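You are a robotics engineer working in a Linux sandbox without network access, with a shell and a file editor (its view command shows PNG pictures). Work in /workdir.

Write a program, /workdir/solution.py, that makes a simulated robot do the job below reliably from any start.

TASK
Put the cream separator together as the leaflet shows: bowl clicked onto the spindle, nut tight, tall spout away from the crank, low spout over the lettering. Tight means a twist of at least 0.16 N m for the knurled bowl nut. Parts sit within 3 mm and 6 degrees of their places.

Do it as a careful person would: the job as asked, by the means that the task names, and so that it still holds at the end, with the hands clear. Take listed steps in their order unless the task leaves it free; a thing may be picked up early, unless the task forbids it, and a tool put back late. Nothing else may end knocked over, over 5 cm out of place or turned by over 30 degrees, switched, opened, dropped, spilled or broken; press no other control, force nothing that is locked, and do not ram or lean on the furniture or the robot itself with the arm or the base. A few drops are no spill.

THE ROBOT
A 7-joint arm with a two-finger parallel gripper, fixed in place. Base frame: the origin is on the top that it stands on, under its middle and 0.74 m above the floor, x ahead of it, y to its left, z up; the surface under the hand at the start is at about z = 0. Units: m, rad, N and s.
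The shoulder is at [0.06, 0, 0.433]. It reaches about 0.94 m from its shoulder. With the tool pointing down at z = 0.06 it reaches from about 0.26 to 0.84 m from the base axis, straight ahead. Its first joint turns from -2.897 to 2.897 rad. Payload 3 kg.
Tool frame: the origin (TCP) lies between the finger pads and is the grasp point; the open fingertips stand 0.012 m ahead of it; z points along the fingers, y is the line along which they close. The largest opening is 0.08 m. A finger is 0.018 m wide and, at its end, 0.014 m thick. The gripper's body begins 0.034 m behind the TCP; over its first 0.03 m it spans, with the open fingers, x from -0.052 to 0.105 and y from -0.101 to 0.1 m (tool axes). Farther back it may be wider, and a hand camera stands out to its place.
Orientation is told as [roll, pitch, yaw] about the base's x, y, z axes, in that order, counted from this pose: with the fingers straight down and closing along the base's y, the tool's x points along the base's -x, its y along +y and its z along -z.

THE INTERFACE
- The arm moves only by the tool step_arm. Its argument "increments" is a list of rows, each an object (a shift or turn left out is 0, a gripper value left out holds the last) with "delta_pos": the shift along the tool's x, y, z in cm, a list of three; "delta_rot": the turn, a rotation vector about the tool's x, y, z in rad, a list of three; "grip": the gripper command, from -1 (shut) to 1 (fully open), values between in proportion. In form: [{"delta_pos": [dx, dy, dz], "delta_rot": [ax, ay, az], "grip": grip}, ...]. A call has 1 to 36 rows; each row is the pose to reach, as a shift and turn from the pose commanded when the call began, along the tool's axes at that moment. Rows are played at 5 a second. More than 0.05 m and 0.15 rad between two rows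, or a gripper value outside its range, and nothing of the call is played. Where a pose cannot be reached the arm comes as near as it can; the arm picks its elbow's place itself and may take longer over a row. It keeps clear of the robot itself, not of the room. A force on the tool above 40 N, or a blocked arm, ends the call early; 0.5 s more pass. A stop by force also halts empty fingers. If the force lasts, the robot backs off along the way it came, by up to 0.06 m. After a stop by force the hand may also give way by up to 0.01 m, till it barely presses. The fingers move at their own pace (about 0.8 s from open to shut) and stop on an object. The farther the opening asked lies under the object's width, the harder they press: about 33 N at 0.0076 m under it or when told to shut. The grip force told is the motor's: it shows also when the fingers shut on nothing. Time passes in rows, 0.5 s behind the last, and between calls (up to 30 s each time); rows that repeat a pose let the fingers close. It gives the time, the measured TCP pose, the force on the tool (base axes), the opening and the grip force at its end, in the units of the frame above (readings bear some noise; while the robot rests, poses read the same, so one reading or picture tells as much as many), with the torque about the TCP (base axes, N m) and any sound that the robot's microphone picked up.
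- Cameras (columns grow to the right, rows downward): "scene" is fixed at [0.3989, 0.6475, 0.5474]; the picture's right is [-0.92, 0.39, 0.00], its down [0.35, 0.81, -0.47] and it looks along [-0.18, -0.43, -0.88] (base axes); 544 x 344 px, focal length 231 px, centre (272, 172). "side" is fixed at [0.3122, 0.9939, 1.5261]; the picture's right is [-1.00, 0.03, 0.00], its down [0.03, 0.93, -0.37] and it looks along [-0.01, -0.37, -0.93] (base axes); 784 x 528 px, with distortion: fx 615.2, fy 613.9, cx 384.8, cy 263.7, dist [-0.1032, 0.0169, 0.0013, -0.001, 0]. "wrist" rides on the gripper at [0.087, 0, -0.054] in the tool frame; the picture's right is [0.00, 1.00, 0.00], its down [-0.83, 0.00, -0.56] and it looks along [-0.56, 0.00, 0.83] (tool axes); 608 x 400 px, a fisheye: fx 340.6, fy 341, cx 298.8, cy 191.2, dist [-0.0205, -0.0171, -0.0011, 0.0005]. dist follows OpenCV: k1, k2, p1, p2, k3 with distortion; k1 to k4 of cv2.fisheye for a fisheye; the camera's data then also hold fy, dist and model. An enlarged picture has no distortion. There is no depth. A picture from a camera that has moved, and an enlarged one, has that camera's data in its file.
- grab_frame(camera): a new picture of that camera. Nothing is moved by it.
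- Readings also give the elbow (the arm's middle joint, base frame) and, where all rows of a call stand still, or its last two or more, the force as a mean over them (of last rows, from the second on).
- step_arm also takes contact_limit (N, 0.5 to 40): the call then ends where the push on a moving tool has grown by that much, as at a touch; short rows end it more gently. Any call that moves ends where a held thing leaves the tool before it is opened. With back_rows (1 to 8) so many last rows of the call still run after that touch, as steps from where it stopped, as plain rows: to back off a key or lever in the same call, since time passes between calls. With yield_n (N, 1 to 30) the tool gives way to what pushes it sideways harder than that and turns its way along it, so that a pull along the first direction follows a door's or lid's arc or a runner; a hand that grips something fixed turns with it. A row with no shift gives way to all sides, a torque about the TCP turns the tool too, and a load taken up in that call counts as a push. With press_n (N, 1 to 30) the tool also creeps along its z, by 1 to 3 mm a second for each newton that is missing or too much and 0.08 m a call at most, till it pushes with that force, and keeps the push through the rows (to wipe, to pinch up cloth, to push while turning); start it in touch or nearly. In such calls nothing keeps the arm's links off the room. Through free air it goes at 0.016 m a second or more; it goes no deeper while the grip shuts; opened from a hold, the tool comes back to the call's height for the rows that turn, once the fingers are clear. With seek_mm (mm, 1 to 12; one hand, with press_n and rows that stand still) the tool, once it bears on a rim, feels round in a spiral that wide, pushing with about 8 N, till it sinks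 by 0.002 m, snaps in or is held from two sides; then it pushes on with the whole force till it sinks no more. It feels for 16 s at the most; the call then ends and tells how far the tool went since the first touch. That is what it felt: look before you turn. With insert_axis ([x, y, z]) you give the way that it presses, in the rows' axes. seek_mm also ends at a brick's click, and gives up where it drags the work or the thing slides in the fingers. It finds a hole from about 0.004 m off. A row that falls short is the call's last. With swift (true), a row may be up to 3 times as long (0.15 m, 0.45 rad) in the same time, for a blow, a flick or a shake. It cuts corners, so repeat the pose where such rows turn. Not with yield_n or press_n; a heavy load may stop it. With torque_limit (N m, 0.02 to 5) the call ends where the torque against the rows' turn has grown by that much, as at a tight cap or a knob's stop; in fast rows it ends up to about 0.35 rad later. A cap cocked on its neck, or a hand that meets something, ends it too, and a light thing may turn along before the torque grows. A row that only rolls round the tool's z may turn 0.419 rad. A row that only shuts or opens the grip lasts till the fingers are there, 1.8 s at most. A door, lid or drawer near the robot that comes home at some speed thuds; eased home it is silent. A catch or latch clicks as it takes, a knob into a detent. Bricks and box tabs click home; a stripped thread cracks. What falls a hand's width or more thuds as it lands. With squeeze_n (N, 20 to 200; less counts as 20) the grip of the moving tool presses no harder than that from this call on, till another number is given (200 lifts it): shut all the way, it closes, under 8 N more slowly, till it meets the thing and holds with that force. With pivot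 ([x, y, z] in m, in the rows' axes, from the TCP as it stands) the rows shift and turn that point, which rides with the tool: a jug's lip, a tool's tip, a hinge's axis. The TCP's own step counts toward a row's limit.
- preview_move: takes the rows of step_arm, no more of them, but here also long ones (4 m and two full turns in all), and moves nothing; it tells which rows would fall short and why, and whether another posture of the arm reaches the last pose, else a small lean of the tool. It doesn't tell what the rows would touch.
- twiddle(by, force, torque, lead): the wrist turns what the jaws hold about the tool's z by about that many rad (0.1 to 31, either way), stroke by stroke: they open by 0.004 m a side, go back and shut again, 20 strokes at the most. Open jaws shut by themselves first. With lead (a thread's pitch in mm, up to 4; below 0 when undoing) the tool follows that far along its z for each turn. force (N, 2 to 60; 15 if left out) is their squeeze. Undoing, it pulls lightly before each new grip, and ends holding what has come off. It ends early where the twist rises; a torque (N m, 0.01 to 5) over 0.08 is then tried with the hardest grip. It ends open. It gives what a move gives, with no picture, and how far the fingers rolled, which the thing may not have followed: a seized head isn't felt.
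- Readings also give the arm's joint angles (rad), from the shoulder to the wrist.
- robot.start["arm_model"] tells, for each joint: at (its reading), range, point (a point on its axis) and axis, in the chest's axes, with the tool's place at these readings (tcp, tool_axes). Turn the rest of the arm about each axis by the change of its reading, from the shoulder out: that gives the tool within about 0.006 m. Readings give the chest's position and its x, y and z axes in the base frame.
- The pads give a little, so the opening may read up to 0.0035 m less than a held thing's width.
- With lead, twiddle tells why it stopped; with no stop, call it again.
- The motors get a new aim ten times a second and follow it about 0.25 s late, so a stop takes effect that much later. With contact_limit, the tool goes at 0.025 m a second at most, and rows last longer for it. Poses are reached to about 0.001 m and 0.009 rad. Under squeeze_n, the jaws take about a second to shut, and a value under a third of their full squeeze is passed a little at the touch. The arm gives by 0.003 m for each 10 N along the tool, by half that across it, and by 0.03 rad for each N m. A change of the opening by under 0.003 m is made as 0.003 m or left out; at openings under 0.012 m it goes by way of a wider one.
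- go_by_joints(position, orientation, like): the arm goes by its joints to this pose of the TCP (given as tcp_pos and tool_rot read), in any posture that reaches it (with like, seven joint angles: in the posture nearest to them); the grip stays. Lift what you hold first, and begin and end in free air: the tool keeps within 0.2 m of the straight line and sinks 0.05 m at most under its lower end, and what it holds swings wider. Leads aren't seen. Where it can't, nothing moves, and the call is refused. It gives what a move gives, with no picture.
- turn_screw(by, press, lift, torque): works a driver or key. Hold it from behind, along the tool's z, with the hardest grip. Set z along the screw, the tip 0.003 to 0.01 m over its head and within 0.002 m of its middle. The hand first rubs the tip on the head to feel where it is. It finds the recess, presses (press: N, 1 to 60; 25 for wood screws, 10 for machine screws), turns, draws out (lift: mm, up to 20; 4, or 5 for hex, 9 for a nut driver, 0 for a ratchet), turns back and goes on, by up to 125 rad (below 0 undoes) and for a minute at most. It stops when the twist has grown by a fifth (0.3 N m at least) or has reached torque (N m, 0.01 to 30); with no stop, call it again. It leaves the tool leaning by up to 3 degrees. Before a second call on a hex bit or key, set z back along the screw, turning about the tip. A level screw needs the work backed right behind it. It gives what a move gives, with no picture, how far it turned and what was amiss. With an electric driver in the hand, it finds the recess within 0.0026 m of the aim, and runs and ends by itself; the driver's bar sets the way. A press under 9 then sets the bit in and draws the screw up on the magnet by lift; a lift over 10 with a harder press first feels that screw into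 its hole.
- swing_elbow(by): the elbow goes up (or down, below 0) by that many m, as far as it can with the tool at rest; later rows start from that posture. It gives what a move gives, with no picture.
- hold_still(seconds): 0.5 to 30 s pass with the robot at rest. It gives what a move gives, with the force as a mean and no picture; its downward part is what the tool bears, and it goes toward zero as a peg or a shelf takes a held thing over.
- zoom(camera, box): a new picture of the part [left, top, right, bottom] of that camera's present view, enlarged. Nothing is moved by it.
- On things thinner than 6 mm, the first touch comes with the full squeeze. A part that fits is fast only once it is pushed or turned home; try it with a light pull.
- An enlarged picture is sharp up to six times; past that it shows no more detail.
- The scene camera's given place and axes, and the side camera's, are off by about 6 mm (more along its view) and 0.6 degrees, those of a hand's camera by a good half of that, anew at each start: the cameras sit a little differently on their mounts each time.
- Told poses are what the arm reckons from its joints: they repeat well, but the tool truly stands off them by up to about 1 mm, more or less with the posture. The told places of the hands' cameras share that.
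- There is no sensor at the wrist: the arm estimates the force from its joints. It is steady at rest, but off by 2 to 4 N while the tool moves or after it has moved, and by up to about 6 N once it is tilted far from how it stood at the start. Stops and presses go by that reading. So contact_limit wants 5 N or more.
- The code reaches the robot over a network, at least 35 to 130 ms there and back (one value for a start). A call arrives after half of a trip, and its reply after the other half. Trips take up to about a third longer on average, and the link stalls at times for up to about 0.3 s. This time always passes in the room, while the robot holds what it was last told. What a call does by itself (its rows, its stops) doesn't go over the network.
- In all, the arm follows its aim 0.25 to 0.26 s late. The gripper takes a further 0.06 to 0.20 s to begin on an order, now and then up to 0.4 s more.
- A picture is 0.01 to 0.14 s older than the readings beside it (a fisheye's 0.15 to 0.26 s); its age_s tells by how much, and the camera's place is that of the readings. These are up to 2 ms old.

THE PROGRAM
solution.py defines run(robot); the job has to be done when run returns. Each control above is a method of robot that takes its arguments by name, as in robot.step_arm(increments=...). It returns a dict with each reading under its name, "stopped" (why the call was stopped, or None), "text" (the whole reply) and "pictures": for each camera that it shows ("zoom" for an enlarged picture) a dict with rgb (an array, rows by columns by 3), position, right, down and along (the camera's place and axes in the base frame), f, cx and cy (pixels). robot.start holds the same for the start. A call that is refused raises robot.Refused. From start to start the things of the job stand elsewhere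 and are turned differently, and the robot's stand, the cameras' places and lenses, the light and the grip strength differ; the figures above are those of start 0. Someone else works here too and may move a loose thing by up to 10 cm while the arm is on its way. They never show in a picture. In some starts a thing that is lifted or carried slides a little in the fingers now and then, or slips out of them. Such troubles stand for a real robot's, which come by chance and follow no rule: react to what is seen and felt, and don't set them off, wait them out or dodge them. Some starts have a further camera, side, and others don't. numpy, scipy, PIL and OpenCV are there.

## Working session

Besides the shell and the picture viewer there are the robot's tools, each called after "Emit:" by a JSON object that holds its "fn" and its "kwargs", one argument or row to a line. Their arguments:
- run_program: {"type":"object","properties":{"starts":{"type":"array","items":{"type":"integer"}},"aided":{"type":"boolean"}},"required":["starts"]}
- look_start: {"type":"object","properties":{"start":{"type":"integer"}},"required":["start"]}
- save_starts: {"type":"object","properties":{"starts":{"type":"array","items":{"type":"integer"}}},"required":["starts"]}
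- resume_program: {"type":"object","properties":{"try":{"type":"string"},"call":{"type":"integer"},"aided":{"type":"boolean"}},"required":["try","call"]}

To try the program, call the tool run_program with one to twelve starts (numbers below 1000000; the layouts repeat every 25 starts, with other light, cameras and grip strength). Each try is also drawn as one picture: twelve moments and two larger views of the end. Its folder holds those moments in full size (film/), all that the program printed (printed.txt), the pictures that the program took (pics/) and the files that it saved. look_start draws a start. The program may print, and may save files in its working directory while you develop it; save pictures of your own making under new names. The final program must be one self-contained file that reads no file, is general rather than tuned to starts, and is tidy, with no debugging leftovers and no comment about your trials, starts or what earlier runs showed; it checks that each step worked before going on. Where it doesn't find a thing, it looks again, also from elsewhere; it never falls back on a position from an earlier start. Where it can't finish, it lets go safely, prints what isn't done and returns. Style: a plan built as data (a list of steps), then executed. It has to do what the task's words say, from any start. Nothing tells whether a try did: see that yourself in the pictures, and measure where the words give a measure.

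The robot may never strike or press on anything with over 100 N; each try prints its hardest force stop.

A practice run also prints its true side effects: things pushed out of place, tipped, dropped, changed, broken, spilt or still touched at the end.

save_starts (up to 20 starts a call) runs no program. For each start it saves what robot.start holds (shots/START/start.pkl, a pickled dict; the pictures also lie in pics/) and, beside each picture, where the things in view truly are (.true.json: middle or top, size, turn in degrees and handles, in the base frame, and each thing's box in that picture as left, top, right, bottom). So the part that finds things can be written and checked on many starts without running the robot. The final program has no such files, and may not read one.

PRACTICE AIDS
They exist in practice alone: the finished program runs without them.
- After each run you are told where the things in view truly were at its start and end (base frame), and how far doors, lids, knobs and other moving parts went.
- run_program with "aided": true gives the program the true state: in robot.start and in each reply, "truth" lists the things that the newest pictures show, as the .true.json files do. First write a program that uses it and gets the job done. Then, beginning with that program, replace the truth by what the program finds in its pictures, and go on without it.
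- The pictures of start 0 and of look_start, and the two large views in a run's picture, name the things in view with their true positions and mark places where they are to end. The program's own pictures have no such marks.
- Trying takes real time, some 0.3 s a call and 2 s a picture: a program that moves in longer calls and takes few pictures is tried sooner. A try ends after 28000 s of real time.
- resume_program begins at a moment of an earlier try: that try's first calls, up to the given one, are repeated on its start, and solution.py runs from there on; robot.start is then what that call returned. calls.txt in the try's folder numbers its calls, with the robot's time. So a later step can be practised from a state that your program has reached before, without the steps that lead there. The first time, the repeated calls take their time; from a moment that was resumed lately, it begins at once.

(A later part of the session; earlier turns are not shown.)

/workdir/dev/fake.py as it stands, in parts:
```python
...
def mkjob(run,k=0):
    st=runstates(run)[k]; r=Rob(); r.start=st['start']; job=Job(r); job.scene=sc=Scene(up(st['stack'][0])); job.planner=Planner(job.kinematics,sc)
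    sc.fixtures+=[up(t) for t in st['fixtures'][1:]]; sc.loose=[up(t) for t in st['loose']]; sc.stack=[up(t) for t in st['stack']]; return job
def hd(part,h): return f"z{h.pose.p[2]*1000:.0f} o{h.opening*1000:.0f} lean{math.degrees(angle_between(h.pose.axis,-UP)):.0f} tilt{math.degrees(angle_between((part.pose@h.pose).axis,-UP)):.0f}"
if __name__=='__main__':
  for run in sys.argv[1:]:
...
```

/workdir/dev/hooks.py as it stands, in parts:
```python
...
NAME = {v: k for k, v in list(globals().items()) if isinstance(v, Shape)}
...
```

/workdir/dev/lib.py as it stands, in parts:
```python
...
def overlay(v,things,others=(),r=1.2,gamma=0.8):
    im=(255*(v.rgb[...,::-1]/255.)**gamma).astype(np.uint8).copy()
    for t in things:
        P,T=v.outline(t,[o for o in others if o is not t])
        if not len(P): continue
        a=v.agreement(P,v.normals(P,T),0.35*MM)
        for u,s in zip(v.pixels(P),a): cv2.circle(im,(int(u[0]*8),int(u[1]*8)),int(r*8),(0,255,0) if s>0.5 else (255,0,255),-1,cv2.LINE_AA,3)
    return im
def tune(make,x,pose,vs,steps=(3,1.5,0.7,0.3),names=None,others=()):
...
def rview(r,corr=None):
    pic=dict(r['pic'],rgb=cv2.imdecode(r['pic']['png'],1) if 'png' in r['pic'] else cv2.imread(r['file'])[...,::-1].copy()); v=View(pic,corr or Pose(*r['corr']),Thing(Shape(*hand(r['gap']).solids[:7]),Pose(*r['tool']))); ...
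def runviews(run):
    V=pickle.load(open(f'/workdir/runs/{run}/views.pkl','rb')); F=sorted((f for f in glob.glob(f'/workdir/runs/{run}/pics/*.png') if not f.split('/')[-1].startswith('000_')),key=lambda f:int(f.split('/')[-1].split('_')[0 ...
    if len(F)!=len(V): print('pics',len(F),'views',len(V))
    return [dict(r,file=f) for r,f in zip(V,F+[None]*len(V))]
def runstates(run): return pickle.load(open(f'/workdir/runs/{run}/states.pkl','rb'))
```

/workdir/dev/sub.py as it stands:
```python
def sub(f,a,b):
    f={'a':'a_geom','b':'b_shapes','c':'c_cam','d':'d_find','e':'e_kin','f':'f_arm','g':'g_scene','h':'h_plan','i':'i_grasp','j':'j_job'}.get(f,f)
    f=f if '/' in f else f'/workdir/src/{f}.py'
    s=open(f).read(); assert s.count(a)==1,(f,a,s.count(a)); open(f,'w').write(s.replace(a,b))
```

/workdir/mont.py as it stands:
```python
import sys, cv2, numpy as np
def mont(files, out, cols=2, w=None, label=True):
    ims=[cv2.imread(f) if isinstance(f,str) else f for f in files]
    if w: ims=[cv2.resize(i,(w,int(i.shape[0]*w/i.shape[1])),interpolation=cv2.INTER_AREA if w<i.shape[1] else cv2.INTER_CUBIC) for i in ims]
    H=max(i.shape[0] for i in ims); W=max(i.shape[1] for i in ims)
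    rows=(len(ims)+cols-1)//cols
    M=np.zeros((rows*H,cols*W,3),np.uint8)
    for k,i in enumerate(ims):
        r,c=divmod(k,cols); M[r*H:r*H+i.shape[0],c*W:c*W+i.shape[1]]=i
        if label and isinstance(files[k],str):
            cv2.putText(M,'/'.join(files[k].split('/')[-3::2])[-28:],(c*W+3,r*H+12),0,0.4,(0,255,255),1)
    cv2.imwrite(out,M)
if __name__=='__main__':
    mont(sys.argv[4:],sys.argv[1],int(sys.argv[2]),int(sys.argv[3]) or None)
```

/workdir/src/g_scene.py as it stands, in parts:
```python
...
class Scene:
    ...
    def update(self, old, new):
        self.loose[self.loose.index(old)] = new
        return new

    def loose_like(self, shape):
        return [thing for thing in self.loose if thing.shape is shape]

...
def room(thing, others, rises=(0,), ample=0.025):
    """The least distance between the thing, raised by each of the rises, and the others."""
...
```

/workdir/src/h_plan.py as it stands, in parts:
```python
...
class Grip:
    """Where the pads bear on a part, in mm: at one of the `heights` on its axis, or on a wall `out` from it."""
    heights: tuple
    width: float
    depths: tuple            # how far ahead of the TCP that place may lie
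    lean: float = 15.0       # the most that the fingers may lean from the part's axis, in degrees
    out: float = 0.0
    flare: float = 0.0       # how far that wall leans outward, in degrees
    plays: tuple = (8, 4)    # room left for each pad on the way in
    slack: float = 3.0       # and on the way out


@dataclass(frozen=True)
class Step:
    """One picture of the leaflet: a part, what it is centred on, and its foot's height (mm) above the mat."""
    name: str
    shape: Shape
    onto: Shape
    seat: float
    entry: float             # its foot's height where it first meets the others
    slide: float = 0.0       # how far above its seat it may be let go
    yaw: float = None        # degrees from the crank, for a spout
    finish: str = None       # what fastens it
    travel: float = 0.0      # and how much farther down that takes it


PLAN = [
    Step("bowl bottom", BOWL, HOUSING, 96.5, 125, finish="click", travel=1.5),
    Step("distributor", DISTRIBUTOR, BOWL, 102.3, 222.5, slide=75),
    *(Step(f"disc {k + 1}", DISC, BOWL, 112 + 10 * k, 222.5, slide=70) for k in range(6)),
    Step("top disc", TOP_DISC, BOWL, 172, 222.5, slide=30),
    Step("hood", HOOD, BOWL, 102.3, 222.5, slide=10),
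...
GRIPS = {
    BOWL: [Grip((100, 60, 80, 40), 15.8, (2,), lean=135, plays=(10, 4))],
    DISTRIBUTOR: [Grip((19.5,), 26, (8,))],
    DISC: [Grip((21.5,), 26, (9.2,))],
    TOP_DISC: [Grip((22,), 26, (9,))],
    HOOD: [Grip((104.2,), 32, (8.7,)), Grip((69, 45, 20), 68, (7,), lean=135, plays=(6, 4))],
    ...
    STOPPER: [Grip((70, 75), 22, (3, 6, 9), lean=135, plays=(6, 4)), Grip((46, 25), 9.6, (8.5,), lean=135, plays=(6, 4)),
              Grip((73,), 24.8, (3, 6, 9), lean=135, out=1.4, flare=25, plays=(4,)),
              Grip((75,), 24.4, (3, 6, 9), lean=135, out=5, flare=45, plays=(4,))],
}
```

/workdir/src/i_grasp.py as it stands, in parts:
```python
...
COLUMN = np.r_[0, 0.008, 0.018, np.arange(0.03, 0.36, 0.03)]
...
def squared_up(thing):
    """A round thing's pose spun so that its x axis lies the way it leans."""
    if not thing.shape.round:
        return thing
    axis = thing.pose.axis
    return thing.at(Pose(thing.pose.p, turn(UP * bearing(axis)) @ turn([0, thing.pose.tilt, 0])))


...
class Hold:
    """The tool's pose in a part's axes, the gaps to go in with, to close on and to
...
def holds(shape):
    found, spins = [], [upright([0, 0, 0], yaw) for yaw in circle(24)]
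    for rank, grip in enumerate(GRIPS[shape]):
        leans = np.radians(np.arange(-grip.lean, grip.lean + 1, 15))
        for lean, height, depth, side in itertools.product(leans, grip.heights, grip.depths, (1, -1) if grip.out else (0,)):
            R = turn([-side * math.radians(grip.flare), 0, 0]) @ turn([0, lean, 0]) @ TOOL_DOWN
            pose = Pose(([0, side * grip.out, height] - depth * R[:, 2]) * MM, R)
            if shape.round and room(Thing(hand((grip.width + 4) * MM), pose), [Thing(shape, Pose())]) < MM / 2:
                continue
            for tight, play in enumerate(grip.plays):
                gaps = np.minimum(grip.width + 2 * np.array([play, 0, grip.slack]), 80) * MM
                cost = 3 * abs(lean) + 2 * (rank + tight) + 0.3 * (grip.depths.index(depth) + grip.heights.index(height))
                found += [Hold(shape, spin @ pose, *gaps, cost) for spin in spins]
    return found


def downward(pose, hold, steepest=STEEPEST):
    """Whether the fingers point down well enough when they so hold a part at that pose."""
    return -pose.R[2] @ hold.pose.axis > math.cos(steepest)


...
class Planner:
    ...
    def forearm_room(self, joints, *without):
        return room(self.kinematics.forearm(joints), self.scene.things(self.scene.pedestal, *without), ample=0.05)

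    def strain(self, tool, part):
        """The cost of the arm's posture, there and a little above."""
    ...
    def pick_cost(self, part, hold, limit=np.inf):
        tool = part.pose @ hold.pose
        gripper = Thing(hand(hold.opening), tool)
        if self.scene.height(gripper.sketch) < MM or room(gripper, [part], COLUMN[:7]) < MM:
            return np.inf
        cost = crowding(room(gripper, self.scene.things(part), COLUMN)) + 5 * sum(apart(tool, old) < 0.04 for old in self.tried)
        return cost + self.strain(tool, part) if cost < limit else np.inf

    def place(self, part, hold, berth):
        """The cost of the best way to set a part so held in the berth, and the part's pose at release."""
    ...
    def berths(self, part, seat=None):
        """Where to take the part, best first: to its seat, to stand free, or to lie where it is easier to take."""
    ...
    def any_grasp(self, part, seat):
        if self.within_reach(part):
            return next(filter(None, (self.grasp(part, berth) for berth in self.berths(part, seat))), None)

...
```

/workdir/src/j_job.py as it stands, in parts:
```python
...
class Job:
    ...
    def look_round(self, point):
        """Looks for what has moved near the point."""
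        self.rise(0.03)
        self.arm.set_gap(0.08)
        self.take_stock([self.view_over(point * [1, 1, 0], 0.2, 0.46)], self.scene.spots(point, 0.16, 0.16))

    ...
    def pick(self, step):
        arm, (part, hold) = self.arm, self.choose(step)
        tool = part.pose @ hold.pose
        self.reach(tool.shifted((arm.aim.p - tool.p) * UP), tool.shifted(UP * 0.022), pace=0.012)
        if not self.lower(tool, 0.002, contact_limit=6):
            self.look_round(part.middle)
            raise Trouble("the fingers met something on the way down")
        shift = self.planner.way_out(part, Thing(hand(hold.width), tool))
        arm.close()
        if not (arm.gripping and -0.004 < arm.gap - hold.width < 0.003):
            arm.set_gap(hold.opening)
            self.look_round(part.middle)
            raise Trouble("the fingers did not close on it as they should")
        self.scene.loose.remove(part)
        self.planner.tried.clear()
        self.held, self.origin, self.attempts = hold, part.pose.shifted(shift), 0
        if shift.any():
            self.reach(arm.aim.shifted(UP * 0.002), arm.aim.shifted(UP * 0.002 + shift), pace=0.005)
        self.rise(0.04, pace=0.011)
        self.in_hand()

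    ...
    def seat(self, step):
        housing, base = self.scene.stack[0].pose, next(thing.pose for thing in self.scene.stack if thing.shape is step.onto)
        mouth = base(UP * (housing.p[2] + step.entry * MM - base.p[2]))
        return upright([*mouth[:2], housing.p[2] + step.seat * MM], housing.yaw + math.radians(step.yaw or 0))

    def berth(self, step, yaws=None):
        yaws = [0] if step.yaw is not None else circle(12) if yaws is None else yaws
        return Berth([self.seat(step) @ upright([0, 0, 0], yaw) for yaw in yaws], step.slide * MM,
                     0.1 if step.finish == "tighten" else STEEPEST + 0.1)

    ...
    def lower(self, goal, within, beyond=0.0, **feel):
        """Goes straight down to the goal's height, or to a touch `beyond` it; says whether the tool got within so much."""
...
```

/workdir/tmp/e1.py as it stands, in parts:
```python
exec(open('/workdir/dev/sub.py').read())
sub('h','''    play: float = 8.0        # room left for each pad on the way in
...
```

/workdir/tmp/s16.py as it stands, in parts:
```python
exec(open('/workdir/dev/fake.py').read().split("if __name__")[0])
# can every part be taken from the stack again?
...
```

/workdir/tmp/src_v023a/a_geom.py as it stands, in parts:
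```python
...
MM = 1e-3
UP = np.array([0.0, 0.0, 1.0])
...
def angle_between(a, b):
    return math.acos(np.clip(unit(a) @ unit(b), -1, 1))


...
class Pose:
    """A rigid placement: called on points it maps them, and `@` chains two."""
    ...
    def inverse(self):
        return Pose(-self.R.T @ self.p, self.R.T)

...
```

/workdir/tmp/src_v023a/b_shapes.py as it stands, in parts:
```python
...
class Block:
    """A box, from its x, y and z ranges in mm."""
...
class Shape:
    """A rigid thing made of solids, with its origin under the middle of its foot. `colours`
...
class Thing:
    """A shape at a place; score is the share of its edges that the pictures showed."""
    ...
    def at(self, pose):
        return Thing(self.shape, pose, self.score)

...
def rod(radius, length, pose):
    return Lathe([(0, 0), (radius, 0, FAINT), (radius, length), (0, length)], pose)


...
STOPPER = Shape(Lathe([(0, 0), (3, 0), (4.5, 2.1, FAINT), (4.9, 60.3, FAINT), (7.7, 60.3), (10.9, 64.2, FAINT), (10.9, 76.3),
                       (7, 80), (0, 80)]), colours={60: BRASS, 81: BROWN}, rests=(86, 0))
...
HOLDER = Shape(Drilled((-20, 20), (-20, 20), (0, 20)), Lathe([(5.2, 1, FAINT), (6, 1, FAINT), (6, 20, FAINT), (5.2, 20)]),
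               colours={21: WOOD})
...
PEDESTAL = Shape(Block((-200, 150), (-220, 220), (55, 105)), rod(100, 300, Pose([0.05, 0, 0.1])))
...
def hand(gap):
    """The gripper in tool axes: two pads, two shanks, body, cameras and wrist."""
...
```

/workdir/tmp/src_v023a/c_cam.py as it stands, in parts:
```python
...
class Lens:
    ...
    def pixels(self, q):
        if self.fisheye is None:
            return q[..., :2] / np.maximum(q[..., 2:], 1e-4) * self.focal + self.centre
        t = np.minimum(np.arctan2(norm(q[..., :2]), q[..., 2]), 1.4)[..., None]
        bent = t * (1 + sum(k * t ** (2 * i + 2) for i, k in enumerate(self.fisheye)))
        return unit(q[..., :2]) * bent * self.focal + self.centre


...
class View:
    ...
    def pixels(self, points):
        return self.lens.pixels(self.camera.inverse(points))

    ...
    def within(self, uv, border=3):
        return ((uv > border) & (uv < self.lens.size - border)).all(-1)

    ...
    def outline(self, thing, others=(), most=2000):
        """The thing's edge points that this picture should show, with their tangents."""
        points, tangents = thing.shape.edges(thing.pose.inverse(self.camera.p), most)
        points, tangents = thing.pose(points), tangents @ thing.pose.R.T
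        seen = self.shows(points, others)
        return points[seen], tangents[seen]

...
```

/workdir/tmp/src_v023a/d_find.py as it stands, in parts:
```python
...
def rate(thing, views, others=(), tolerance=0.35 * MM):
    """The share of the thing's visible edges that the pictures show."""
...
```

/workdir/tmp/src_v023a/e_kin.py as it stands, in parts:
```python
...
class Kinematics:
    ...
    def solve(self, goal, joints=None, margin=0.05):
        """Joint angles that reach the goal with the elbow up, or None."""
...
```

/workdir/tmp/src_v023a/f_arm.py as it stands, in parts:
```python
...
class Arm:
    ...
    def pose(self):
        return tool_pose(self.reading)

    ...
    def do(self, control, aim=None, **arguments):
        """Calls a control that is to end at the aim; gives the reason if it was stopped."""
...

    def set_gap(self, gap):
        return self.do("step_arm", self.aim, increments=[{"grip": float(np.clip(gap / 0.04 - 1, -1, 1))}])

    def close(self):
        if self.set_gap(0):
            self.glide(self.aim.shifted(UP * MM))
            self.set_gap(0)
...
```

Emit:
{"fn": "run_program", "kwargs": {
  "starts": [6,7],
  "aided": true
}}

```text
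start 6: the program ran to its end; ended at 171 s after 92 calls; force stops 0; side effects: none; picture: runs/023_start6/film.png
truly, at the start (base frame, m): copper distributor middle [0.503, -0.276, 0.018], turned -123.0 degrees; skimming disc middle [0.535, -0.045, 0.022], turned 90.0 degrees; skimming disc middle [0.535, 0.045, 0.022], turned 90.0 degrees; skimming disc middle [0.535, 0.135, 0.022], turned 90.0 degrees; skimming disc middle [0.506, 0.232, 0.022], turned 81.0 degrees; skimming disc middle [0.535, 0.315, 0.022], turned 90.0 degrees; skimming disc middle [0.562, 0.473, 0.022], turned -144.0 degrees; brass top disc middle [0.535, -0.135, 0.023], turned 90.0 degrees; bowl hood middle [0.285, 0.05, 0.064], turned 165.0 degrees; tall milk spout middle [0.284, -0.158, 0.054], turned -106.0 degrees; low cream spout middle [0.434, -0.139, 0.031], turned -90.0 degrees; float chamber middle [0.43, 0.39, 0.03], turned 16.0 degrees; copper float middle [0.401, 0.646, 0.013], turned -111.0 degrees; milk tank middle [0.335, 0.535, 0.044], turned 90.0 degrees; tank stopper middle [0.218, 0.355, 0.009], turned 5.0 degrees; bowl bottom middle [0.41, 0.024, 0.033], turned 0.0 degrees
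truly, at the end (base frame, m): copper distributor middle [0.503, -0.276, 0.018], turned -123.0 degrees; skimming disc middle [0.535, -0.045, 0.022], turned 90.0 degrees; skimming disc middle [0.535, 0.045, 0.022], turned 90.0 degrees; skimming disc middle [0.535, 0.135, 0.022], turned 90.0 degrees; skimming disc middle [0.506, 0.232, 0.022], turned 81.0 degrees; skimming disc middle [0.535, 0.315, 0.022], turned 90.0 degrees; skimming disc middle [0.562, 0.473, 0.022], turned -144.0 degrees; brass top disc middle [0.535, -0.135, 0.023], turned 90.0 degrees; bowl hood middle [0.285, 0.05, 0.064], turned 165.0 degrees; tall milk spout middle [0.284, -0.158, 0.054], turned -106.0 degrees; low cream spout middle [0.434, -0.139, 0.031], turned -90.0 degrees; float chamber middle [0.43, 0.39, 0.03], turned 16.0 degrees; copper float middle [0.401, 0.646, 0.013], turned -111.0 degrees; milk tank middle [0.335, 0.535, 0.044], turned 90.0 degrees; tank stopper middle [0.206, 0.361, 0.009], turned 37.0 degrees; bowl bottom middle [0.41, 0.024, 0.033], turned 0.0 degrees
4,0.45 F[-0.1 1.6 -1.3] g19.2/18 
RESULT 75 0.0192 18.2
    #89 step5 {'contact_limit': 5} t168.2 p[150.2 166.4 18.1] e[-0.2 -0.4 0.1]r8 j0.24,0.44 F[0.6 1.9 -0.1] g19.2/18 
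    #90 step1  t169.2 p[150.2 166.5 18.0] e[-0.3 -0.4 0.0]r8 j0.24,0.44 F[0.3 1.9 0.1] g29.2/0 
    #91 step2  t170.3 p[150.0 166.1 78.3] e[0.1 -0.6 0.3]r7 j0.26,0.41 F[0.2 2.1 -1.1] g29.2/0 
  inspect@92: STOPPER [220.5 186.8 -5.4] tilt 84.1 yaw -126 s0.60 err [0.2 -0.0 0.1] true tilt 85 moved [-3.0 2.7 0.7]
--------------------------------------------------------------------------------------------------------------------------------------------------------------------------------------------------------------------------------------------------------------------------------------------------------------------------------------------------------------------------------------------------------------------------------------------------------------------------------------------------------------------------------------------------------------------------------------------------------------------------------------------------------------------------------------------------------------------------------------------------------------------------------------------------------------------------------------------------------------------------------------------------------------------------------------------------------------------------------------------------------------------------------------------------------------------------------------------------------------------------------------------------------------------------------------------------------------------------------------------------------------------------------------------------------------------------------------------------------------------------------------------------------------------------------------------------------------------------------------------------------------------------------------------------------------------------------------------------------------------------------------------------------------------------------------------------------------------------------------------------------------------------------------------------------------------------------------------------------------------------------------------------------------------------------------------------------------------------------------------------------------------------------------------------------------------------------done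 real 277s

start 7: the program ran to its end; ended at 184 s after 99 calls; force stops 1, the hardest at 40 N; side effects: none; picture: runs/023_start7/film.png
truly, at the start (base frame, m): copper distributor middle [0.721, 0.142, 0.022], turned -26.0 degrees; skimming disc middle [0.551, 0.276, 0.022], turned 135.0 degrees; skimming disc middle [0.488, 0.34, 0.022], turned 135.0 degrees; skimming disc middle [0.455, 0.44, 0.022], turned 110.0 degrees; skimming disc middle [0.328, 0.533, 0.022], turned 0.0 degrees; skimming disc middle [0.25, 0.464, 0.022], turned -163.0 degrees; skimming disc middle [0.246, 0.632, 0.022], turned 75.0 degrees; brass top disc middle [0.615, 0.212, 0.023], turned 135.0 degrees; bowl hood middle [0.322, 0.134, 0.064], turned 119.0 degrees; tall milk spout middle [0.433, -0.046, 0.046], turned -134.0 degrees; low cream spout middle [0.547, 0.138, 0.031], turned -45.0 degrees; float chamber middle [0.152, 0.513, 0.03], turned 135.0 degrees; copper float middle [0.091, 0.716, 0.023], turned 87.0 degrees; milk tank middle [0.0, 0.544, 0.044], turned 135.0 degrees; tank stopper middle [0.056, 0.353, 0.009], turned 60.0 degrees; bowl bottom middle [0.431, 0.24, 0.073], turned 135.0 degrees
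truly, at the end (base frame, m): copper distributor middle [0.721, 0.142, 0.022], turned -26.0 degrees; skimming disc middle [0.551, 0.276, 0.022], turned 135.0 degrees; skimming disc middle [0.488, 0.34, 0.022], turned 135.0 degrees; skimming disc middle [0.455, 0.44, 0.022], turned 110.0 degrees; skimming disc middle [0.328, 0.533, 0.022], turned 0.0 degrees; skimming disc middle [0.25, 0.464, 0.022], turned -163.0 degrees; skimming disc middle [0.246, 0.632, 0.022], turned 75.0 degrees; brass top disc middle [0.615, 0.212, 0.023], turned 135.0 degrees; bowl hood middle [0.322, 0.134, 0.064], turned 119.0 degrees; tall milk spout middle [0.433, -0.046, 0.046], turned -134.0 degrees; low cream spout middle [0.547, 0.138, 0.031], turned -45.0 degrees; float chamber middle [0.152, 0.513, 0.03], turned 135.0 degrees; copper float middle [0.091, 0.716, 0.023], turned 87.0 degrees; milk tank middle [0.0, 0.544, 0.044], turned 135.0 degrees; tank stopper middle [0.05, 0.347, 0.009], turned 58.0 degrees; bowl bottom middle [0.431, 0.24, 0.073], turned 135.0 degrees
[-0.6 0.3 -0.3]r1 j0.52,-0.47 F[2.6 0.9 0.4] g0.0/21 
    #97 step1  t182.0 p[204.7 144.0 21.1] e[-0.6 0.4 -0.3]r1 j0.52,-0.47 F[2.6 0.9 0.3] g29.0/0 
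    #98 step2  t183.0 p[204.7 144.4 80.7] e[-0.9 0.1 -0.7]r4 j0.71,-0.41 F[1.6 0.3 -0.1] g29.0/0 
  inspect@99: STOPPER [140.4 150.9 -3.6] tilt 83.7 yaw -5 s0.36 err [-0.6 -1.0 1.6] true tilt 85 moved [-4.9 0.1 2.6]
  inspect@99: STOPPER [140.6 146.2 -4.8] tilt 84.9 yaw 72 s0.66 err [0.6 -0.3 -0.4] true tilt 85 moved [-3.7 0.9 0.6]
--------------------------------------------------------------------------------------------------------------------------------------------------------------------------------------------------------------------------------------------------------------------------------------------------------------------------------------------------------------------------------------------------------------------------------------------------------------------------------------------------------------------------------------------------------------------------------------------------------------------------------------------------------------------------------------------------------------------------------------------------------------------------------------------------------------------------------------------------------------------------------------------------------------------------------------------------------------------------------------------------------------------------------------------------------------------------------------------------------------------------------------------------------------------------------------------------------------------------------------------------------------------------------------------------------------------------------------------------------------------------------------------------------------------------------------------------------------------------------------------------------------------------------------------------------------------------------------------------------------------------------------------------------------------------------------------------------------------------------------------------------------------------------------------------------------------------------------------------------------------------------------------------------------------------------------------------------------------------------------------------------------------------------------------------------------------------------done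 real 283s
```

```bash
cd /workdir && for r in 023_start6 023_start7; do echo "## $r"; grep -A200 '^== 0' runs/$r/printed.txt | grep -E "PINCH|RESULT|squeeze|low |exceed|touch|inspect" | sed 's/ e\[[^]]*\]r[0-9]*//' | cut -c1-170; done; ls runs/023_start6/pics | tail -14
```

```text
## 023_start6
PINCH 90 3.9 tilt 30 STOPPER [214.5 160.3 -3.8] tilt 85.8 yaw 170 s0.45 err [-0.7 -0.5 0.4] true tilt 84
  inspect@43: STOPPER [214.7 157.3 -5.5] tilt 83.8 yaw 158 s0.64 err [1.4 -0.0 0.1] true tilt 84 moved [2.1 0.5 -0.3]
PINCH 90 4.7 tilt 28 STOPPER [215.2 158.4 -6.3] tilt 83.8 yaw 169 s0.64 err [0.3 0.5 -0.7] true tilt 84
    #45 step8 {'contact_limit': 5} t109.7 p[147.8 163.7 16.5] j-0.02,0.97 F[0.5 1.6 1.5] g28.6/0 stopped in row 8: touch
low True
    #47 step1 {'squeeze_n': 20} t111.7 p[147.4 163.8 16.5] j-0.02,0.97 F[1.0 1.7 -0.4] g19.2/18 
RESULT 90 0.0192 17.5
  inspect@53: STOPPER [216.2 159.6 -5.7] tilt 83.9 yaw -170 s0.63 err [0.1 0.3 -0.2] true tilt 84 moved [-0.2 0.8 0.5]
PINCH 75 6.3 tilt 13 STOPPER [216.4 160.1 -6.2] tilt 83.9 yaw 170 s0.63 err [-0.4 0.5 -0.6] true tilt 84
  inspect@56: STOPPER [216.2 159.9 -5.5] tilt 84.1 yaw 170 s0.71 err [-0.1 0.3 -0.1] true tilt 84 moved [0.3 -0.2 0.5]
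PINCH 75 6.3 tilt 13 STOPPER [216.3 160.4 -6.0] tilt 84.1 yaw 171 s0.71 err [-0.6 0.4 -0.6] true tilt 84
    #58 step7 {'contact_limit': 5} t126.9 p[148.5 167.8 16.9] j0.23,0.64 F[0.4 0.5 -0.2] g29.2/0 stopped in row 7: touch
low True
    #60 step1 {'squeeze_n': 20} t128.8 p[148.5 167.7 17.2] j0.23,0.64 F[0.2 0.6 -0.8] g18.9/18 
RESULT 75 0.0189 18.1
  inspect@66: STOPPER [218.4 177.2 -5.3] tilt 86.9 yaw -134 s0.53 err [-1.6 0.9 -1.8] true tilt 84 moved [-8.1 1.5 -1.2]
  inspect@66: STOPPER [217.6 178.1 -6.2] tilt 84.6 yaw -147 s0.63 err [-1.0 0.3 -1.1] true tilt 84 moved [-7.4 0.9 -0.5]
PINCH 90 6.2 tilt 16 STOPPER [217.4 177.4 -5.4] tilt 84.6 yaw -174 s0.63 err [-0.2 0.1 -0.3] true tilt 84
  inspect@69: STOPPER [217.7 177.7 -4.7] tilt 84.1 yaw -156 s0.61 err [-0.3 0.4 0.7] true tilt 84 moved [-0.1 0.3 1.0]
PINCH 90 6.2 tilt 16 STOPPER [217.9 179.0 -6.0] tilt 84.1 yaw -174 s0.61 err [-1.6 0.7 -0.5] true tilt 84
    #71 step7 {'contact_limit': 5} t144.7 p[150.9 167.5 17.8] j0.11,0.45 F[0.8 1.0 -1.2] g28.9/0 stopped in row 7: touch
low True
    #73 step1 {'squeeze_n': 20} t146.6 p[150.8 167.4 17.6] j0.11,0.45 F[0.8 1.0 -1.7] g19.2/18 
RESULT 90 0.0192 17.6
  inspect@79: STOPPER [218.5 179.0 -5.7] tilt 83.4 yaw -174 s0.60 err [-0.0 0.4 0.2] true tilt 84 moved [0.6 0.7 0.8]
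  inspect@79: STOPPER [218.5 179.7 -4.9] tilt 83.9 yaw -170 s0.60 err [-0.2 0.4 0.7] true tilt 84 moved [0.3 0.7 1.2]
PINCH 75 6.1 tilt 18 STOPPER [218.7 181.0 -6.2] tilt 83.9 yaw -173 s0.60 err [-1.5 0.6 -0.7] true tilt 84
  inspect@82: STOPPER [218.4 179.1 -5.7] tilt 84.0 yaw 173 s0.67 err [-0.2 0.2 -0.1] true tilt 84 moved [1.3 -0.4 0.5]
PINCH 75 6.1 tilt 18 STOPPER [218.4 179.6 -6.1] tilt 84.0 yaw -173 s0.67 err [-0.7 0.2 -0.6] true tilt 84
    #84 step7 {'contact_limit': 5} t162.3 p[150.6 166.2 16.0] j0.24,0.45 F[0.0 0.5 0.0] g29.2/0 stopped in row 7: touch
low True
    #86 step1 {'squeeze_n': 20} t164.3 p[150.1 166.3 16.7] j0.24,0.45 F[0.8 1.4 0.8] g19.2/17 
RESULT 75 0.0192 18.2
  inspect@92: STOPPER [220.5 186.8 -5.4] tilt 84.1 yaw -126 s0.60 err [0.2 -0.0 0.1] true tilt 85 moved [-3.0 2.7 0.7]
## 023_start7
PINCH 90 1.9 tilt 30 STOPPER [140.8 134.2 -1.0] tilt 88.3 yaw 17 s0.51 err [1.3 -0.1 1.0] true tilt 84
  inspect@44: STOPPER [141.7 136.5 -4.7] tilt 83.3 yaw 30 s0.65 err [-0.3 -0.7 0.7] true tilt 84 moved [-1.7 -0.6 -0.3]
PINCH 90 2.5 tilt 31 STOPPER [141.6 136.0 -6.3] tilt 83.3 yaw 16 s0.65 err [0.1 -0.5 -0.8] true tilt 84
    #46 step8 {'contact_limit': 5} t107.9 p[208.5 145.9 17.4] j0.15,0.41 F[0.6 0.4 0.1] g29.5/0 stopped in row 8: touch
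    #47 step2 {'contact_limit': 5} t109.0 p[209.0 145.7 17.3] j0.15,0.41 F[0.3 0.3 0.0] g29.5/0 stopped in row 2: touch
low False
    #49 step1 {'squeeze_n': 20} t110.9 p[209.0 145.7 17.1] j0.15,0.41 F[0.2 0.3 0.0] g19.1/17 
RESULT 90 0.0191 17.0
  inspect@55: STOPPER [141.1 135.7 -5.4] tilt 83.7 yaw 9 s0.68 err [0.5 0.0 -0.2] true tilt 85 moved [1.5 1.5 0.6]
PINCH 75 3.7 tilt 13 STOPPER [141.1 135.5 -6.3] tilt 83.7 yaw 13 s0.68 err [0.7 0.2 -1.1] true tilt 85
  inspect@60: STOPPER [141.5 135.3 -5.0] tilt 84.4 yaw 16 s0.64 err [0.9 1.2 -0.2] true tilt 85 moved [0.2 1.0 0.9]
PINCH 75 3.2 tilt 13 STOPPER [141.3 135.9 -5.7] tilt 84.4 yaw 12 s0.64 err [0.6 0.6 -1.0] true tilt 85
    #62 step7 {'contact_limit': 5} t133.1 p[209.5 147.0 17.7] j0.29,-0.44 F[1.1 -0.1 1.1] g29.3/0 stopped in row 7: touch
    #63 step2 {'contact_limit': 5} t134.2 p[209.6 146.6 17.7] j0.29,-0.44 F[1.1 -1.0 0.9] g29.3/0 stopped in row 2: touch
low False
    #65 step1 {'squeeze_n': 20} t136.6 p[209.0 147.1 18.1] j0.29,-0.44 F[0.9 -0.9 0.7] g19.1/18 
RESULT 75 0.0191 17.5
  inspect@71: STOPPER [137.4 153.2 -4.8] tilt 84.9 yaw -37 s0.62 err [0.1 -0.0 -0.4] true tilt 84 moved [-3.4 -7.6 0.5]
PINCH 90 3.4 tilt 21 STOPPER [137.3 153.3 -5.0] tilt 84.9 yaw -2 s0.62 err [0.1 -0.2 -0.6] true tilt 84
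  inspect@74: STOPPER [137.4 152.7 -4.8] tilt 84.3 yaw -3 s0.63 err [0.6 0.4 -0.0] true tilt 84 moved [0.5 0.6 0.6]
PINCH 90 3.3 tilt 23 STOPPER [137.2 153.8 -5.8] tilt 84.3 yaw -2 s0.63 err [0.0 -0.5 -1.0] true tilt 84
    #76 step7 {'contact_limit': 5} t154.8 p[206.1 144.6 17.4] j0.49,-0.34 F[1.4 -1.7 1.5] g29.0/0 stopped in row 7: touch
low True
    #78 step1 {'squeeze_n': 20} t156.5 p[205.2 145.2 17.2] j0.49,-0.34 F[1.5 -1.3 1.7] g19.1/17 
RESULT 90 0.0191 17.5
  inspect@84: STOPPER [137.2 153.2 -4.7] tilt 84.5 yaw -2 s0.62 err [0.7 1.2 -0.1] true tilt 84 moved [0.7 0.7 0.9]
PINCH 75 5.8 tilt 23 STOPPER [137.0 154.2 -5.6] tilt 84.5 yaw -2 s0.62 err [0.2 0.3 -0.9] true tilt 84
  inspect@88: STOPPER [137.3 152.6 -4.2] tilt 84.4 yaw -2 s0.60 err [0.9 1.6 0.5] true tilt 84 moved [0.7 1.2 1.5]
PINCH 75 5.7 tilt 23 STOPPER [136.5 154.3 -5.7] tilt 84.4 yaw -2 s0.60 err [0.3 -0.2 -1.0] true tilt 84
    #90 step7 {'contact_limit': 5} t174.1 p[203.9 145.5 17.5] j0.51,-0.47 F[0.7 -0.7 0.7] g29.0/0 stopped in row 7: touch
    #91 step2 {'contact_limit': 5} t175.2 p[204.1 145.5 17.5] j0.51,-0.47 F[1.7 0.1 0.6] g29.0/0 stopped in row 2: touch
low False
    #93 step1 {'squeeze_n': 20} t177.1 p[204.0 143.8 19.4] j0.52,-0.47 F[2.3 0.9 4.7] g0.0/21 stopped in row 1: the force on the tool passed its limit at 40 N (the readin
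RESULT 75 0.0 20.9
  inspect@99: STOPPER [140.4 150.9 -3.6] tilt 83.7 yaw -5 s0.36 err [-0.6 -1.0 1.6] true tilt 85 moved [-4.9 0.1 2.6]
  inspect@99: STOPPER [140.6 146.2 -4.8] tilt 84.9 yaw 72 s0.66 err [0.6 -0.3 -0.4] true tilt 85 moved [-3.7 0.9 0.6]
088_zoom.json
088_zoom.png
092_zoom.json
092_zoom.png
096_zoom.json
096_zoom.png
100_zoom.json
100_zoom.png
104_zoom.json
104_zoom.png
107_zoom.json
107_zoom.png
111_zoom.json
111_zoom.png
```

```bash
cd /workdir && python3 - <<'EOF'
exec(open('/workdir/dev/lib.py').read())
fs=[]
for run,calls in (('023_start6',(46,49,69,72,75)),('023_start7',(48,51,80))):
    V=runviews(run); print([r['call'] for r in V][-14:])
    for r in V:
        if r['call'] in calls and r['call']!=69:
            fs.append(r['file']); print(r['call'],[ (x['centre'],x['tilt']) for x in r['truth'] if x['name']=='tank stopper'])
import subprocess; subprocess.run(['python3','mont.py','tmp/m.png','4','330']+fs)
EOF
```

```text
[49, 53, 56, 59, 62, 66, 69, 72, 75, 79, 82, 85, 88, 92]
46 [([0.219, 0.355, 0.009], 84)]
49 [([0.218, 0.356, 0.023], 85)]
72 [([0.21, 0.357, 0.008], 85)]
75 [([0.209, 0.358, 0.024], 84)]
[51, 55, 60, 64, 67, 71, 74, 77, 80, 84, 88, 92, 95, 99]
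48 [([0.056, 0.353, 0.009], 84)]
51 [([0.056, 0.352, 0.024], 84)]
80 [([0.053, 0.347, 0.023], 84)]
```

View /workdir/tmp/m.png

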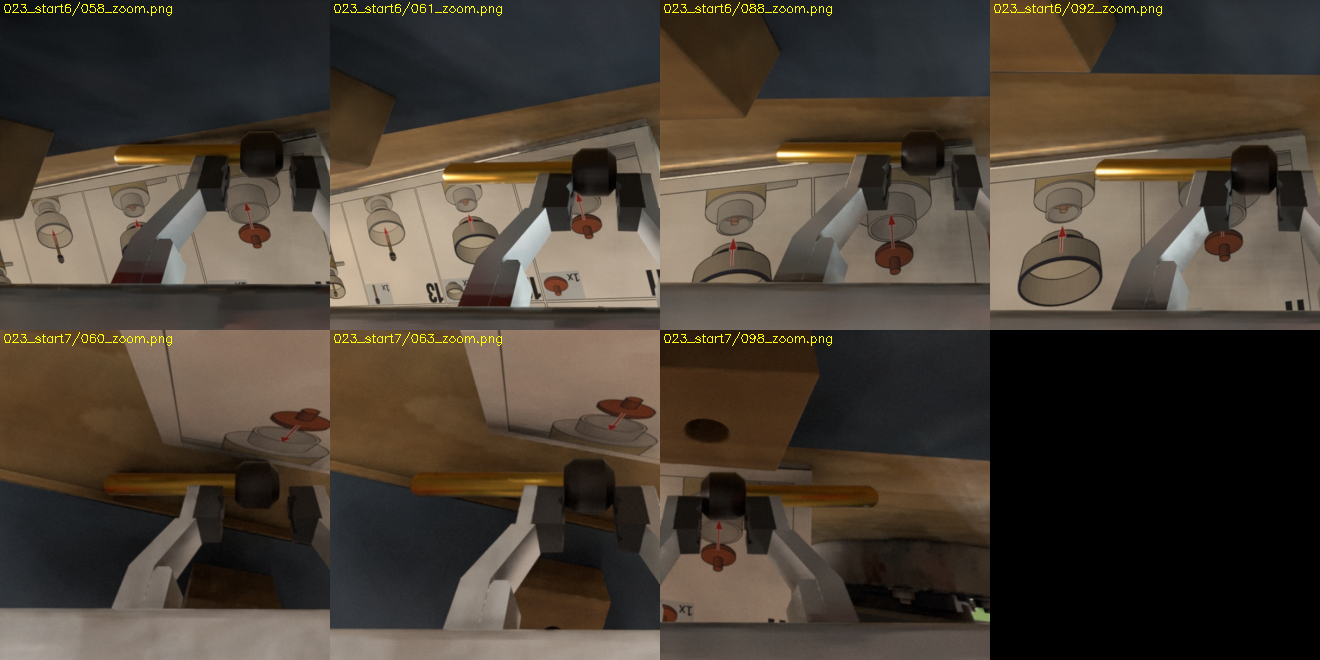

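```bash
cd /workdir && cat > tmp/e2.py <<'EOF'
exec(open('/workdir/dev/sub.py').read())
sub('h','''    slack: float = 3.0       # and on the way out
''','''    slack: float = 3.0       # and on the way out
    feel: float = 0.0        # how much deeper the fingers go, to a touch
    force: float = 200.0     # the most that they squeeze with, in N
''')
sub('h','''              Grip((73,), 24.8, (3, 6, 9), lean=135, out=1.4, flare=25, plays=(4,)),
              Grip((75,), 24.4, (3, 6, 9), lean=135, out=5, flare=45, plays=(4,))],''','''              Grip((70,), 19.7, (18.3,), lean=7.5, flare=90, plays=(4.5,), feel=3, force=20),
              Grip((70,), 20.5, (18.3,), lean=105, flare=77, plays=(5,), feel=3, force=20)],''')
sub('h',"    flare: float = 0.0       # how far that wall leans outward, in degrees","    flare: float = 0.0       # how far the faces that they bear on lean from that axis, in degrees")
sub('i','''    shape: Shape
    pose: Pose
    opening: float''','''    shape: Shape
    grip: Grip
    pose: Pose
    opening: float''')
sub('i','''        leans = np.radians(np.arange(-grip.lean, grip.lean + 1, 15))
        for lean, height, depth, side in itertools.product(leans, grip.heights, grip.depths, (1, -1) if grip.out else (0,)):''','''        leans, sides = np.radians(np.arange(-grip.lean, grip.lean + 1, 15)), (1, -1) if grip.out or grip.flare else (0,)
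        for lean, height, depth, side in itertools.product(leans, grip.heights, grip.depths, sides):''')
sub('i','Hold(shape, spin @ pose, *gaps, cost)','Hold(shape, grip, spin @ pose, *gaps, cost)')
sub('i',"cost = 3 * abs(lean) + 2 * (rank + tight)","cost = 3 * angle_between(R[:, 2], -UP) + 2 * (rank + tight)")
sub('h',"lean=7.5, flare=90","lean=0, flare=90")
sub('f','''    def set_gap(self, gap):
        return self.do("step_arm", self.aim, increments=[{"grip": float(np.clip(gap / 0.04 - 1, -1, 1))}])

    def close(self):
        if self.set_gap(0):
''','''    def set_gap(self, gap, **options):
        return self.do("step_arm", self.aim, increments=[{"grip": float(np.clip(gap / 0.04 - 1, -1, 1))}], **options)

    def close(self, force):
        if self.set_gap(0, squeeze_n=force):
''')
sub('j','''        if not self.lower(tool, 0.002, contact_limit=6):
            self.look_round(part.middle)''','''        if not self.lower(tool, 0.002, hold.grip.feel * MM, contact_limit=6):
            self.look_round(part.middle)''')
sub('j',"        arm.close()\n","        arm.close(hold.grip.force)\n")
EOF
python3 tmp/e2.py && cat > tmp/s17.py <<'EOF'
exec(open('/workdir/dev/fake.py').read().split("if __name__")[0])
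print([ (sum(h.grip is g for h in holds(STOPPER))) for g in GRIPS[STOPPER]])
for run in sys.argv[1:]:
    job=mkjob(run); sc,pl=job.scene,job.planner; F=sc.mat.pose
    if not sc.loose_like(STOPPER): print(run,'none'); continue
    sc.loose=sc.loose_like(HOLDER)+sc.loose_like(STOPPER)
    for step in PLAN[:-1]: sc.stack.append(Thing(step.shape,job.seat(step)))
    part=sc.update(sc.loose[-1],squared_up(sc.loose[-1])); seat=job.berth(PLAN[-1]); out=[run,f'{F.inverse(part.middle)*1000}']
    for it in range(3):
        t0=time.time(); h=pl.any_grasp(part,seat); out.append(h and f'g{GRIPS[STOPPER].index(h.grip)} {hd(part,h)} c{pl.pick_cost(part,h):.0f} {time.time()-t0:.0f}s')
        if not h: break
        sc.loose.remove(part)
        for b in pl.berths(part,seat):
            c2,g=pl.place(part,h,b)
            if g: break
        if b is seat: out.append(f'seat {c2:.0f}'); break
        part=squared_up(part.at(g)); sc.loose.append(part); out.append(f'park {np.round(F.inverse(g.p)*1000)}')
    print(*out,flush=True)
EOF
(python3 tmp/s17.py 023_start6 023_start7 022_start0 022_start1 022_start8 > tmp/f1.txt &); python3 tmp/s17.py 022_start9 022_start14 022_start16 022_start17 021_start2; sleep 15; cat tmp/f1.txt
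```

```text
[5232, 1344, 48, 624]
022_start9 [128.491 142.958   5.982] g1 z27 o22 lean75 tilt24 c0 3s park [-342.   -4.    6.] g0 z76 o34 lean45 tilt41 c0 1s seat 1
022_start14 [239.591 107.156  11.328] g3 z74 o30 lean77 tilt33 c0 5s park [364. 120.   6.] g0 z76 o34 lean45 tilt41 c0 0s seat 1
022_start16 [179.002 111.451   8.386] g0 z77 o34 lean75 tilt9 c9 10s park [-201.  -30.    6.] g0 z76 o34 lean45 tilt41 c0 0s seat 1
022_start17 [227.397 134.764   5.255] g2 z70 o29 lean90 tilt31 c0 5s park [-254.  -71.    6.] g0 z76 o34 lean45 tilt41 c0 1s seat 1
021_start2 [169.876 126.479   7.569] g0 z66 o34 lean120 tilt19 c0 4s park [364. 120.   6.] g0 z76 o34 lean45 tilt41 c0 0s seat 1
[5232, 1344, 48, 624]
023_start6 [175.182 166.999  -0.916] g2 z70 o29 lean90 tilt30 c3 8s park [-320.  -37.    6.] g0 z78 o34 lean30 tilt56 c0 0s seat 1
023_start7 [179.134 145.683   0.185] g3 z70 o30 lean90 tilt30 c3 5s park [-225.   17.    6.] g0 z76 o34 lean45 tilt41 c0 1s seat 1
022_start0 [137.19  119.153  10.162] g0 z72 o34 lean60 tilt23 c0 1s seat 2
022_start1 [203.99  119.012   8.708] g3 z70 o30 lean90 tilt5 c12 15s park [395.  39.   6.] g0 z76 o34 lean45 tilt41 c0 1s seat 1
022_start8 [242.078 182.871  -1.26 ] None
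```

```bash
cd /workdir && cat > tmp/s18.py <<'EOF'
exec(open('/workdir/dev/fake.py').read().split("if __name__")[0])
NAME[PEDESTAL]='ped'
job=mkjob(sys.argv[1]); sc,pl=job.scene,job.planner; F=sc.mat.pose
sc.loose=sc.loose_like(HOLDER)+sc.loose_like(STOPPER)
for step in PLAN[:-1]: sc.stack.append(Thing(step.shape,job.seat(step)))
part=sc.update(sc.loose[-1],squared_up(sc.loose[-1])); res=[]; print(F.inverse(part.pose([[0,0,0],[0,0,.08]]))*1000,math.degrees(part.pose.tilt),F.inverse(sc.fixtures[1].pose.p)*1000,sc.height(part.cloud))
for h in holds(STOPPER):
    if not downward(part.pose,h): continue
    tool=part.pose@h.pose; g=Thing(hand(h.opening),tool)
    hh=sc.height(g.sketch)
    if hh<-2*MM: continue
    rs={NAME[o.shape]:room(g,[o],COLUMN) for o in sc.fixtures+sc.stack[-2:]+sc.loose[:1]}; rs['floor']=hh+0.002
    res.append((min(rs.values()),h,rs))
res.sort(key=lambda r:-r[0]); print(len(res))
for r,h,rs in res[:14]:
    j=job.kinematics.solve(part.pose@h.pose)
    print('   ',GRIPS[STOPPER].index(h.grip),hd(part,h),{k:round(v*1000) for k,v in rs.items() if v<0.02},pl.strain(part.pose@h.pose,part),j,j is not None and round(pl.forearm_room(j,part),3),flush=True)
EOF
python3 tmp/s18.py 022_start8
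```

```text
[[276.895 163.473  -4.65 ]
 [207.261 202.269   2.129]] 85.13886283957646 [423.172 221.258 -13.638] 0.00020203328268549557
384
    2 z70 o29 lean90 tilt45 {'ped': 1, 'leaflet': 19, 'milk tank': 6, 'holder': 1, 'floor': 9} 0.22504478222196836 [1.674 0.722 0.113 2.431 1.394 0.714 0.125] 0.05
    3 z70 o30 lean90 tilt30 {'ped': -1, 'leaflet': 19, 'holder': 13, 'floor': 13} 0.27261807501034546 [ 1.821  0.664  0.136  2.47   1.47   0.447 -0.019] 0.05
    3 z70 o30 lean90 tilt30 {'ped': -1, 'leaflet': 15, 'holder': 13, 'floor': 9} 0.27261478617183454 [1.821 0.664 0.136 2.47  1.47  0.447 0.435] 0.05
    3 z70 o30 lean90 tilt30 {'ped': -1, 'leaflet': 15, 'holder': 13, 'floor': 9} 0.27239765095888635 [ 1.821  0.664  0.136  2.47   1.469  0.448 -2.705] 0.05
    3 z70 o30 lean90 tilt16 {'ped': -2, 'leaflet': 2, 'floor': 16} 1.6700852564016215 [1.882 0.667 0.236 2.487 1.39  0.13  0.189] 0.05
    3 z70 o30 lean90 tilt16 {'ped': -2, 'leaflet': 17, 'holder': 16, 'floor': 16} 1.6594554601716331 [ 1.884  0.667  0.236  2.487  1.388  0.131 -2.95 ] 0.05
    3 z70 o30 lean90 tilt45 {'ped': 1, 'milk tank': 13, 'holder': -2, 'floor': 9} 0.22504987973619464 [ 1.674  0.722  0.113  2.431  1.394  0.714 -0.102] 0.05
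    2 z70 o29 lean90 tilt30 {'ped': -2, 'leaflet': 17, 'holder': 13, 'floor': 12} 0.2726193382818574 [1.821 0.664 0.136 2.47  1.47  0.447 0.208] 0.05
    2 z70 o29 lean90 tilt30 {'ped': -2, 'leaflet': 17, 'holder': 14, 'floor': 9} 0.2723930881287982 [ 1.821  0.664  0.136  2.47   1.469  0.448 -2.932] 0.05
    3 z70 o30 lean90 tilt45 {'ped': 1, 'leaflet': 18, 'milk tank': 1, 'holder': -2, 'floor': 1} 0.22503734631561484 [1.674 0.722 0.113 2.431 1.394 0.714 0.352] 0.05
    3 z71 o30 lean87 tilt45 {'ped': -2, 'leaflet': 20, 'milk tank': -3, 'holder': -1, 'floor': 8} 0.2288564692523051 [ 1.669  0.719  0.114  2.447  1.494  0.713 -0.181] 0.05
    3 z70 o30 lean90 tilt30 {'ped': -1, 'leaflet': 19, 'holder': -3, 'floor': 9} 0.2723943075398603 [ 1.821  0.664  0.136  2.47   1.469  0.447 -3.159] 0.05
    3 z71 o30 lean87 tilt30 {'ped': -4, 'leaflet': 18, 'holder': 0, 'floor': 9} 0.561132390049528 [ 1.815  0.663  0.143  2.475  1.612  0.442 -3.282] 0.05
    3 z71 o30 lean87 tilt30 {'ped': -4, 'leaflet': 18, 'holder': 14, 'floor': 12} 0.28550780431736583 [ 1.815  0.663  0.143  2.475  1.613  0.441 -0.142] 0.05
```

```bash
cd /workdir && ls shots/8/pics; python3 - <<'EOF'
exec(open('/workdir/dev/fake.py').read().split("if __name__")[0])
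run='022_start8'; job=mkjob(run); sc=job.scene; V=runviews(run); calls=runstates(run)[0]['calls']
st=sc.loose_like(STOPPER)[0]; print(st.score,st.middle)
rs=[r for r in V if 17<r['call']<=calls]; ims=[]
for r in rs:
    v=rview(r); uv=v.pixels(st.middle)
    if v.within(uv,20) and len(ims)<2:
        im=overlay(v,[st,sc.pedestal,sc.fixtures[1]],r=0.6); ims.append(cv2.resize(im,(912,600)) if im.shape[0]==400 else cv2.resize(im,(600,600)))
cv2.imwrite('tmp/m.png',np.hstack(ims))
EOF
```

```text
000_scene.json
000_scene.png
000_scene.true.json
000_side.json
000_side.png
000_side.true.json
000_wrist.json
000_wrist.png
000_wrist.true.json
0.5184387873151612 [-0.12   0.335  0.009]
```

View /workdir/tmp/m.png

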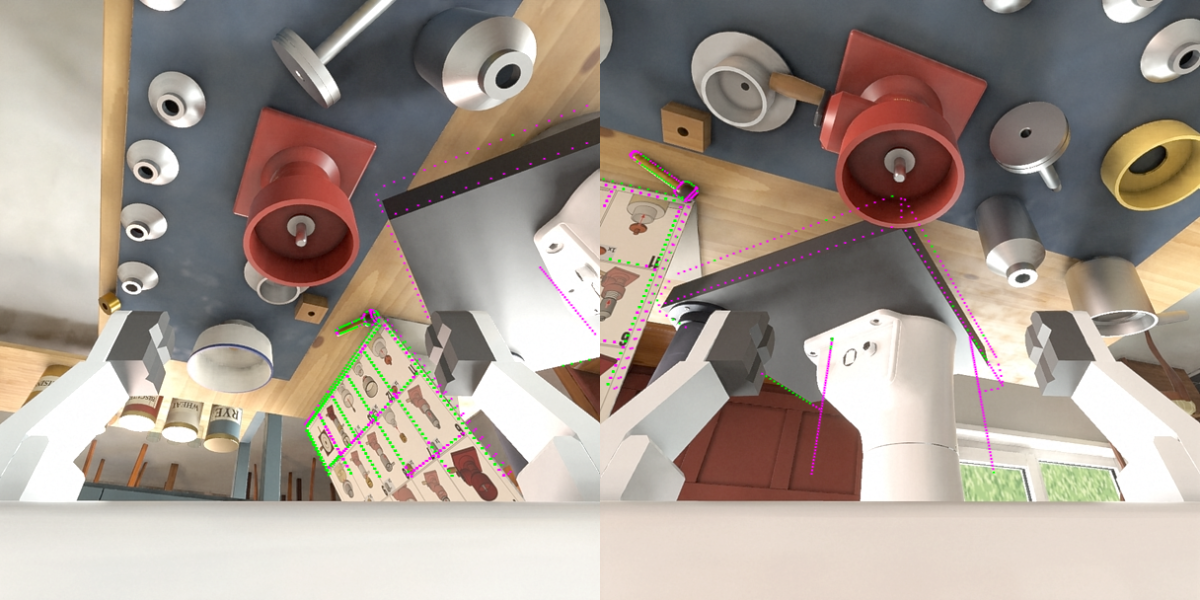

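```bash
cd /workdir && cat > tmp/s19.py <<'EOF'
exec(open('/workdir/dev/fake.py').read().split("if __name__")[0])
ims=[]
for run in sys.argv[1:]:
    job=mkjob(run); sc=job.scene; V=runviews(run); calls=runstates(run)[0]['calls']
    rs=[r for r in V if 17<r['call']<=calls and r['pic'].get('model')=='fisheye']; vs=[rview(r) for r in rs]
    mk=lambda x: Shape(Block((x[0],x[1]),(x[2],x[3]),(x[4],x[5])))
    oth=sc.stack+sc.fixtures[1:]+[sc.pedestal.at(Pose())][:0]+[Thing(Shape(rod(100,300,Pose([0.05,0,0.105]))),Pose())]
    print(run,job.kinematics.points[0],end=' ')
    best=max(([-200,a,-b,b,z,z+t] for a in (130,140,150) for b in (200,210,220) for z in (55,65,75,85) for t in (20,30)),key=lambda x: rate(Thing(mk(x),Pose()),vs,oth,3*MM))
    x=tune(mk,best,Pose(),vs,steps=(4,2,1),others=oth)
    t=Thing(mk(x),Pose()); v=max(vs,key=lambda v:len(v.outline(t,oth)[0])); ims.append(overlay(v,[t],oth,r=0.7))
cv2.imwrite('tmp/m.png',np.vstack([np.hstack(ims[:2]),np.hstack(ims[2:4])]))
EOF
python3 tmp/s19.py 022_start8 022_start1 023_start6 022_start14 022_start9 022_start16 022_start3
```

```text
022_start8 [0.06  0.    0.433] [-200.  126. -233.  220.   85.   87.] 0.52
022_start1 [0.06  0.    0.433] [-197.  123. -224.  220.   95.   97.] 0.578
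023_start6 [0.06  0.    0.433] [-200.  142. -220.  224.   43.   79.] 0.144
022_start14 [ 0.06  -0.     0.433] [-205.  138. -229.  220.   94.   95.] 0.618
022_start9 [ 0.06  -0.     0.433] [-200.  150. -220.  220.   55.   75.] 0.067
022_start16 [0.06  0.    0.433] [-196.  130. -214.  210.   48.   81.] 0.497
022_start3 [ 0.06  -0.     0.433] [-204.  148. -220.  220.   84.  107.] 0.387
```

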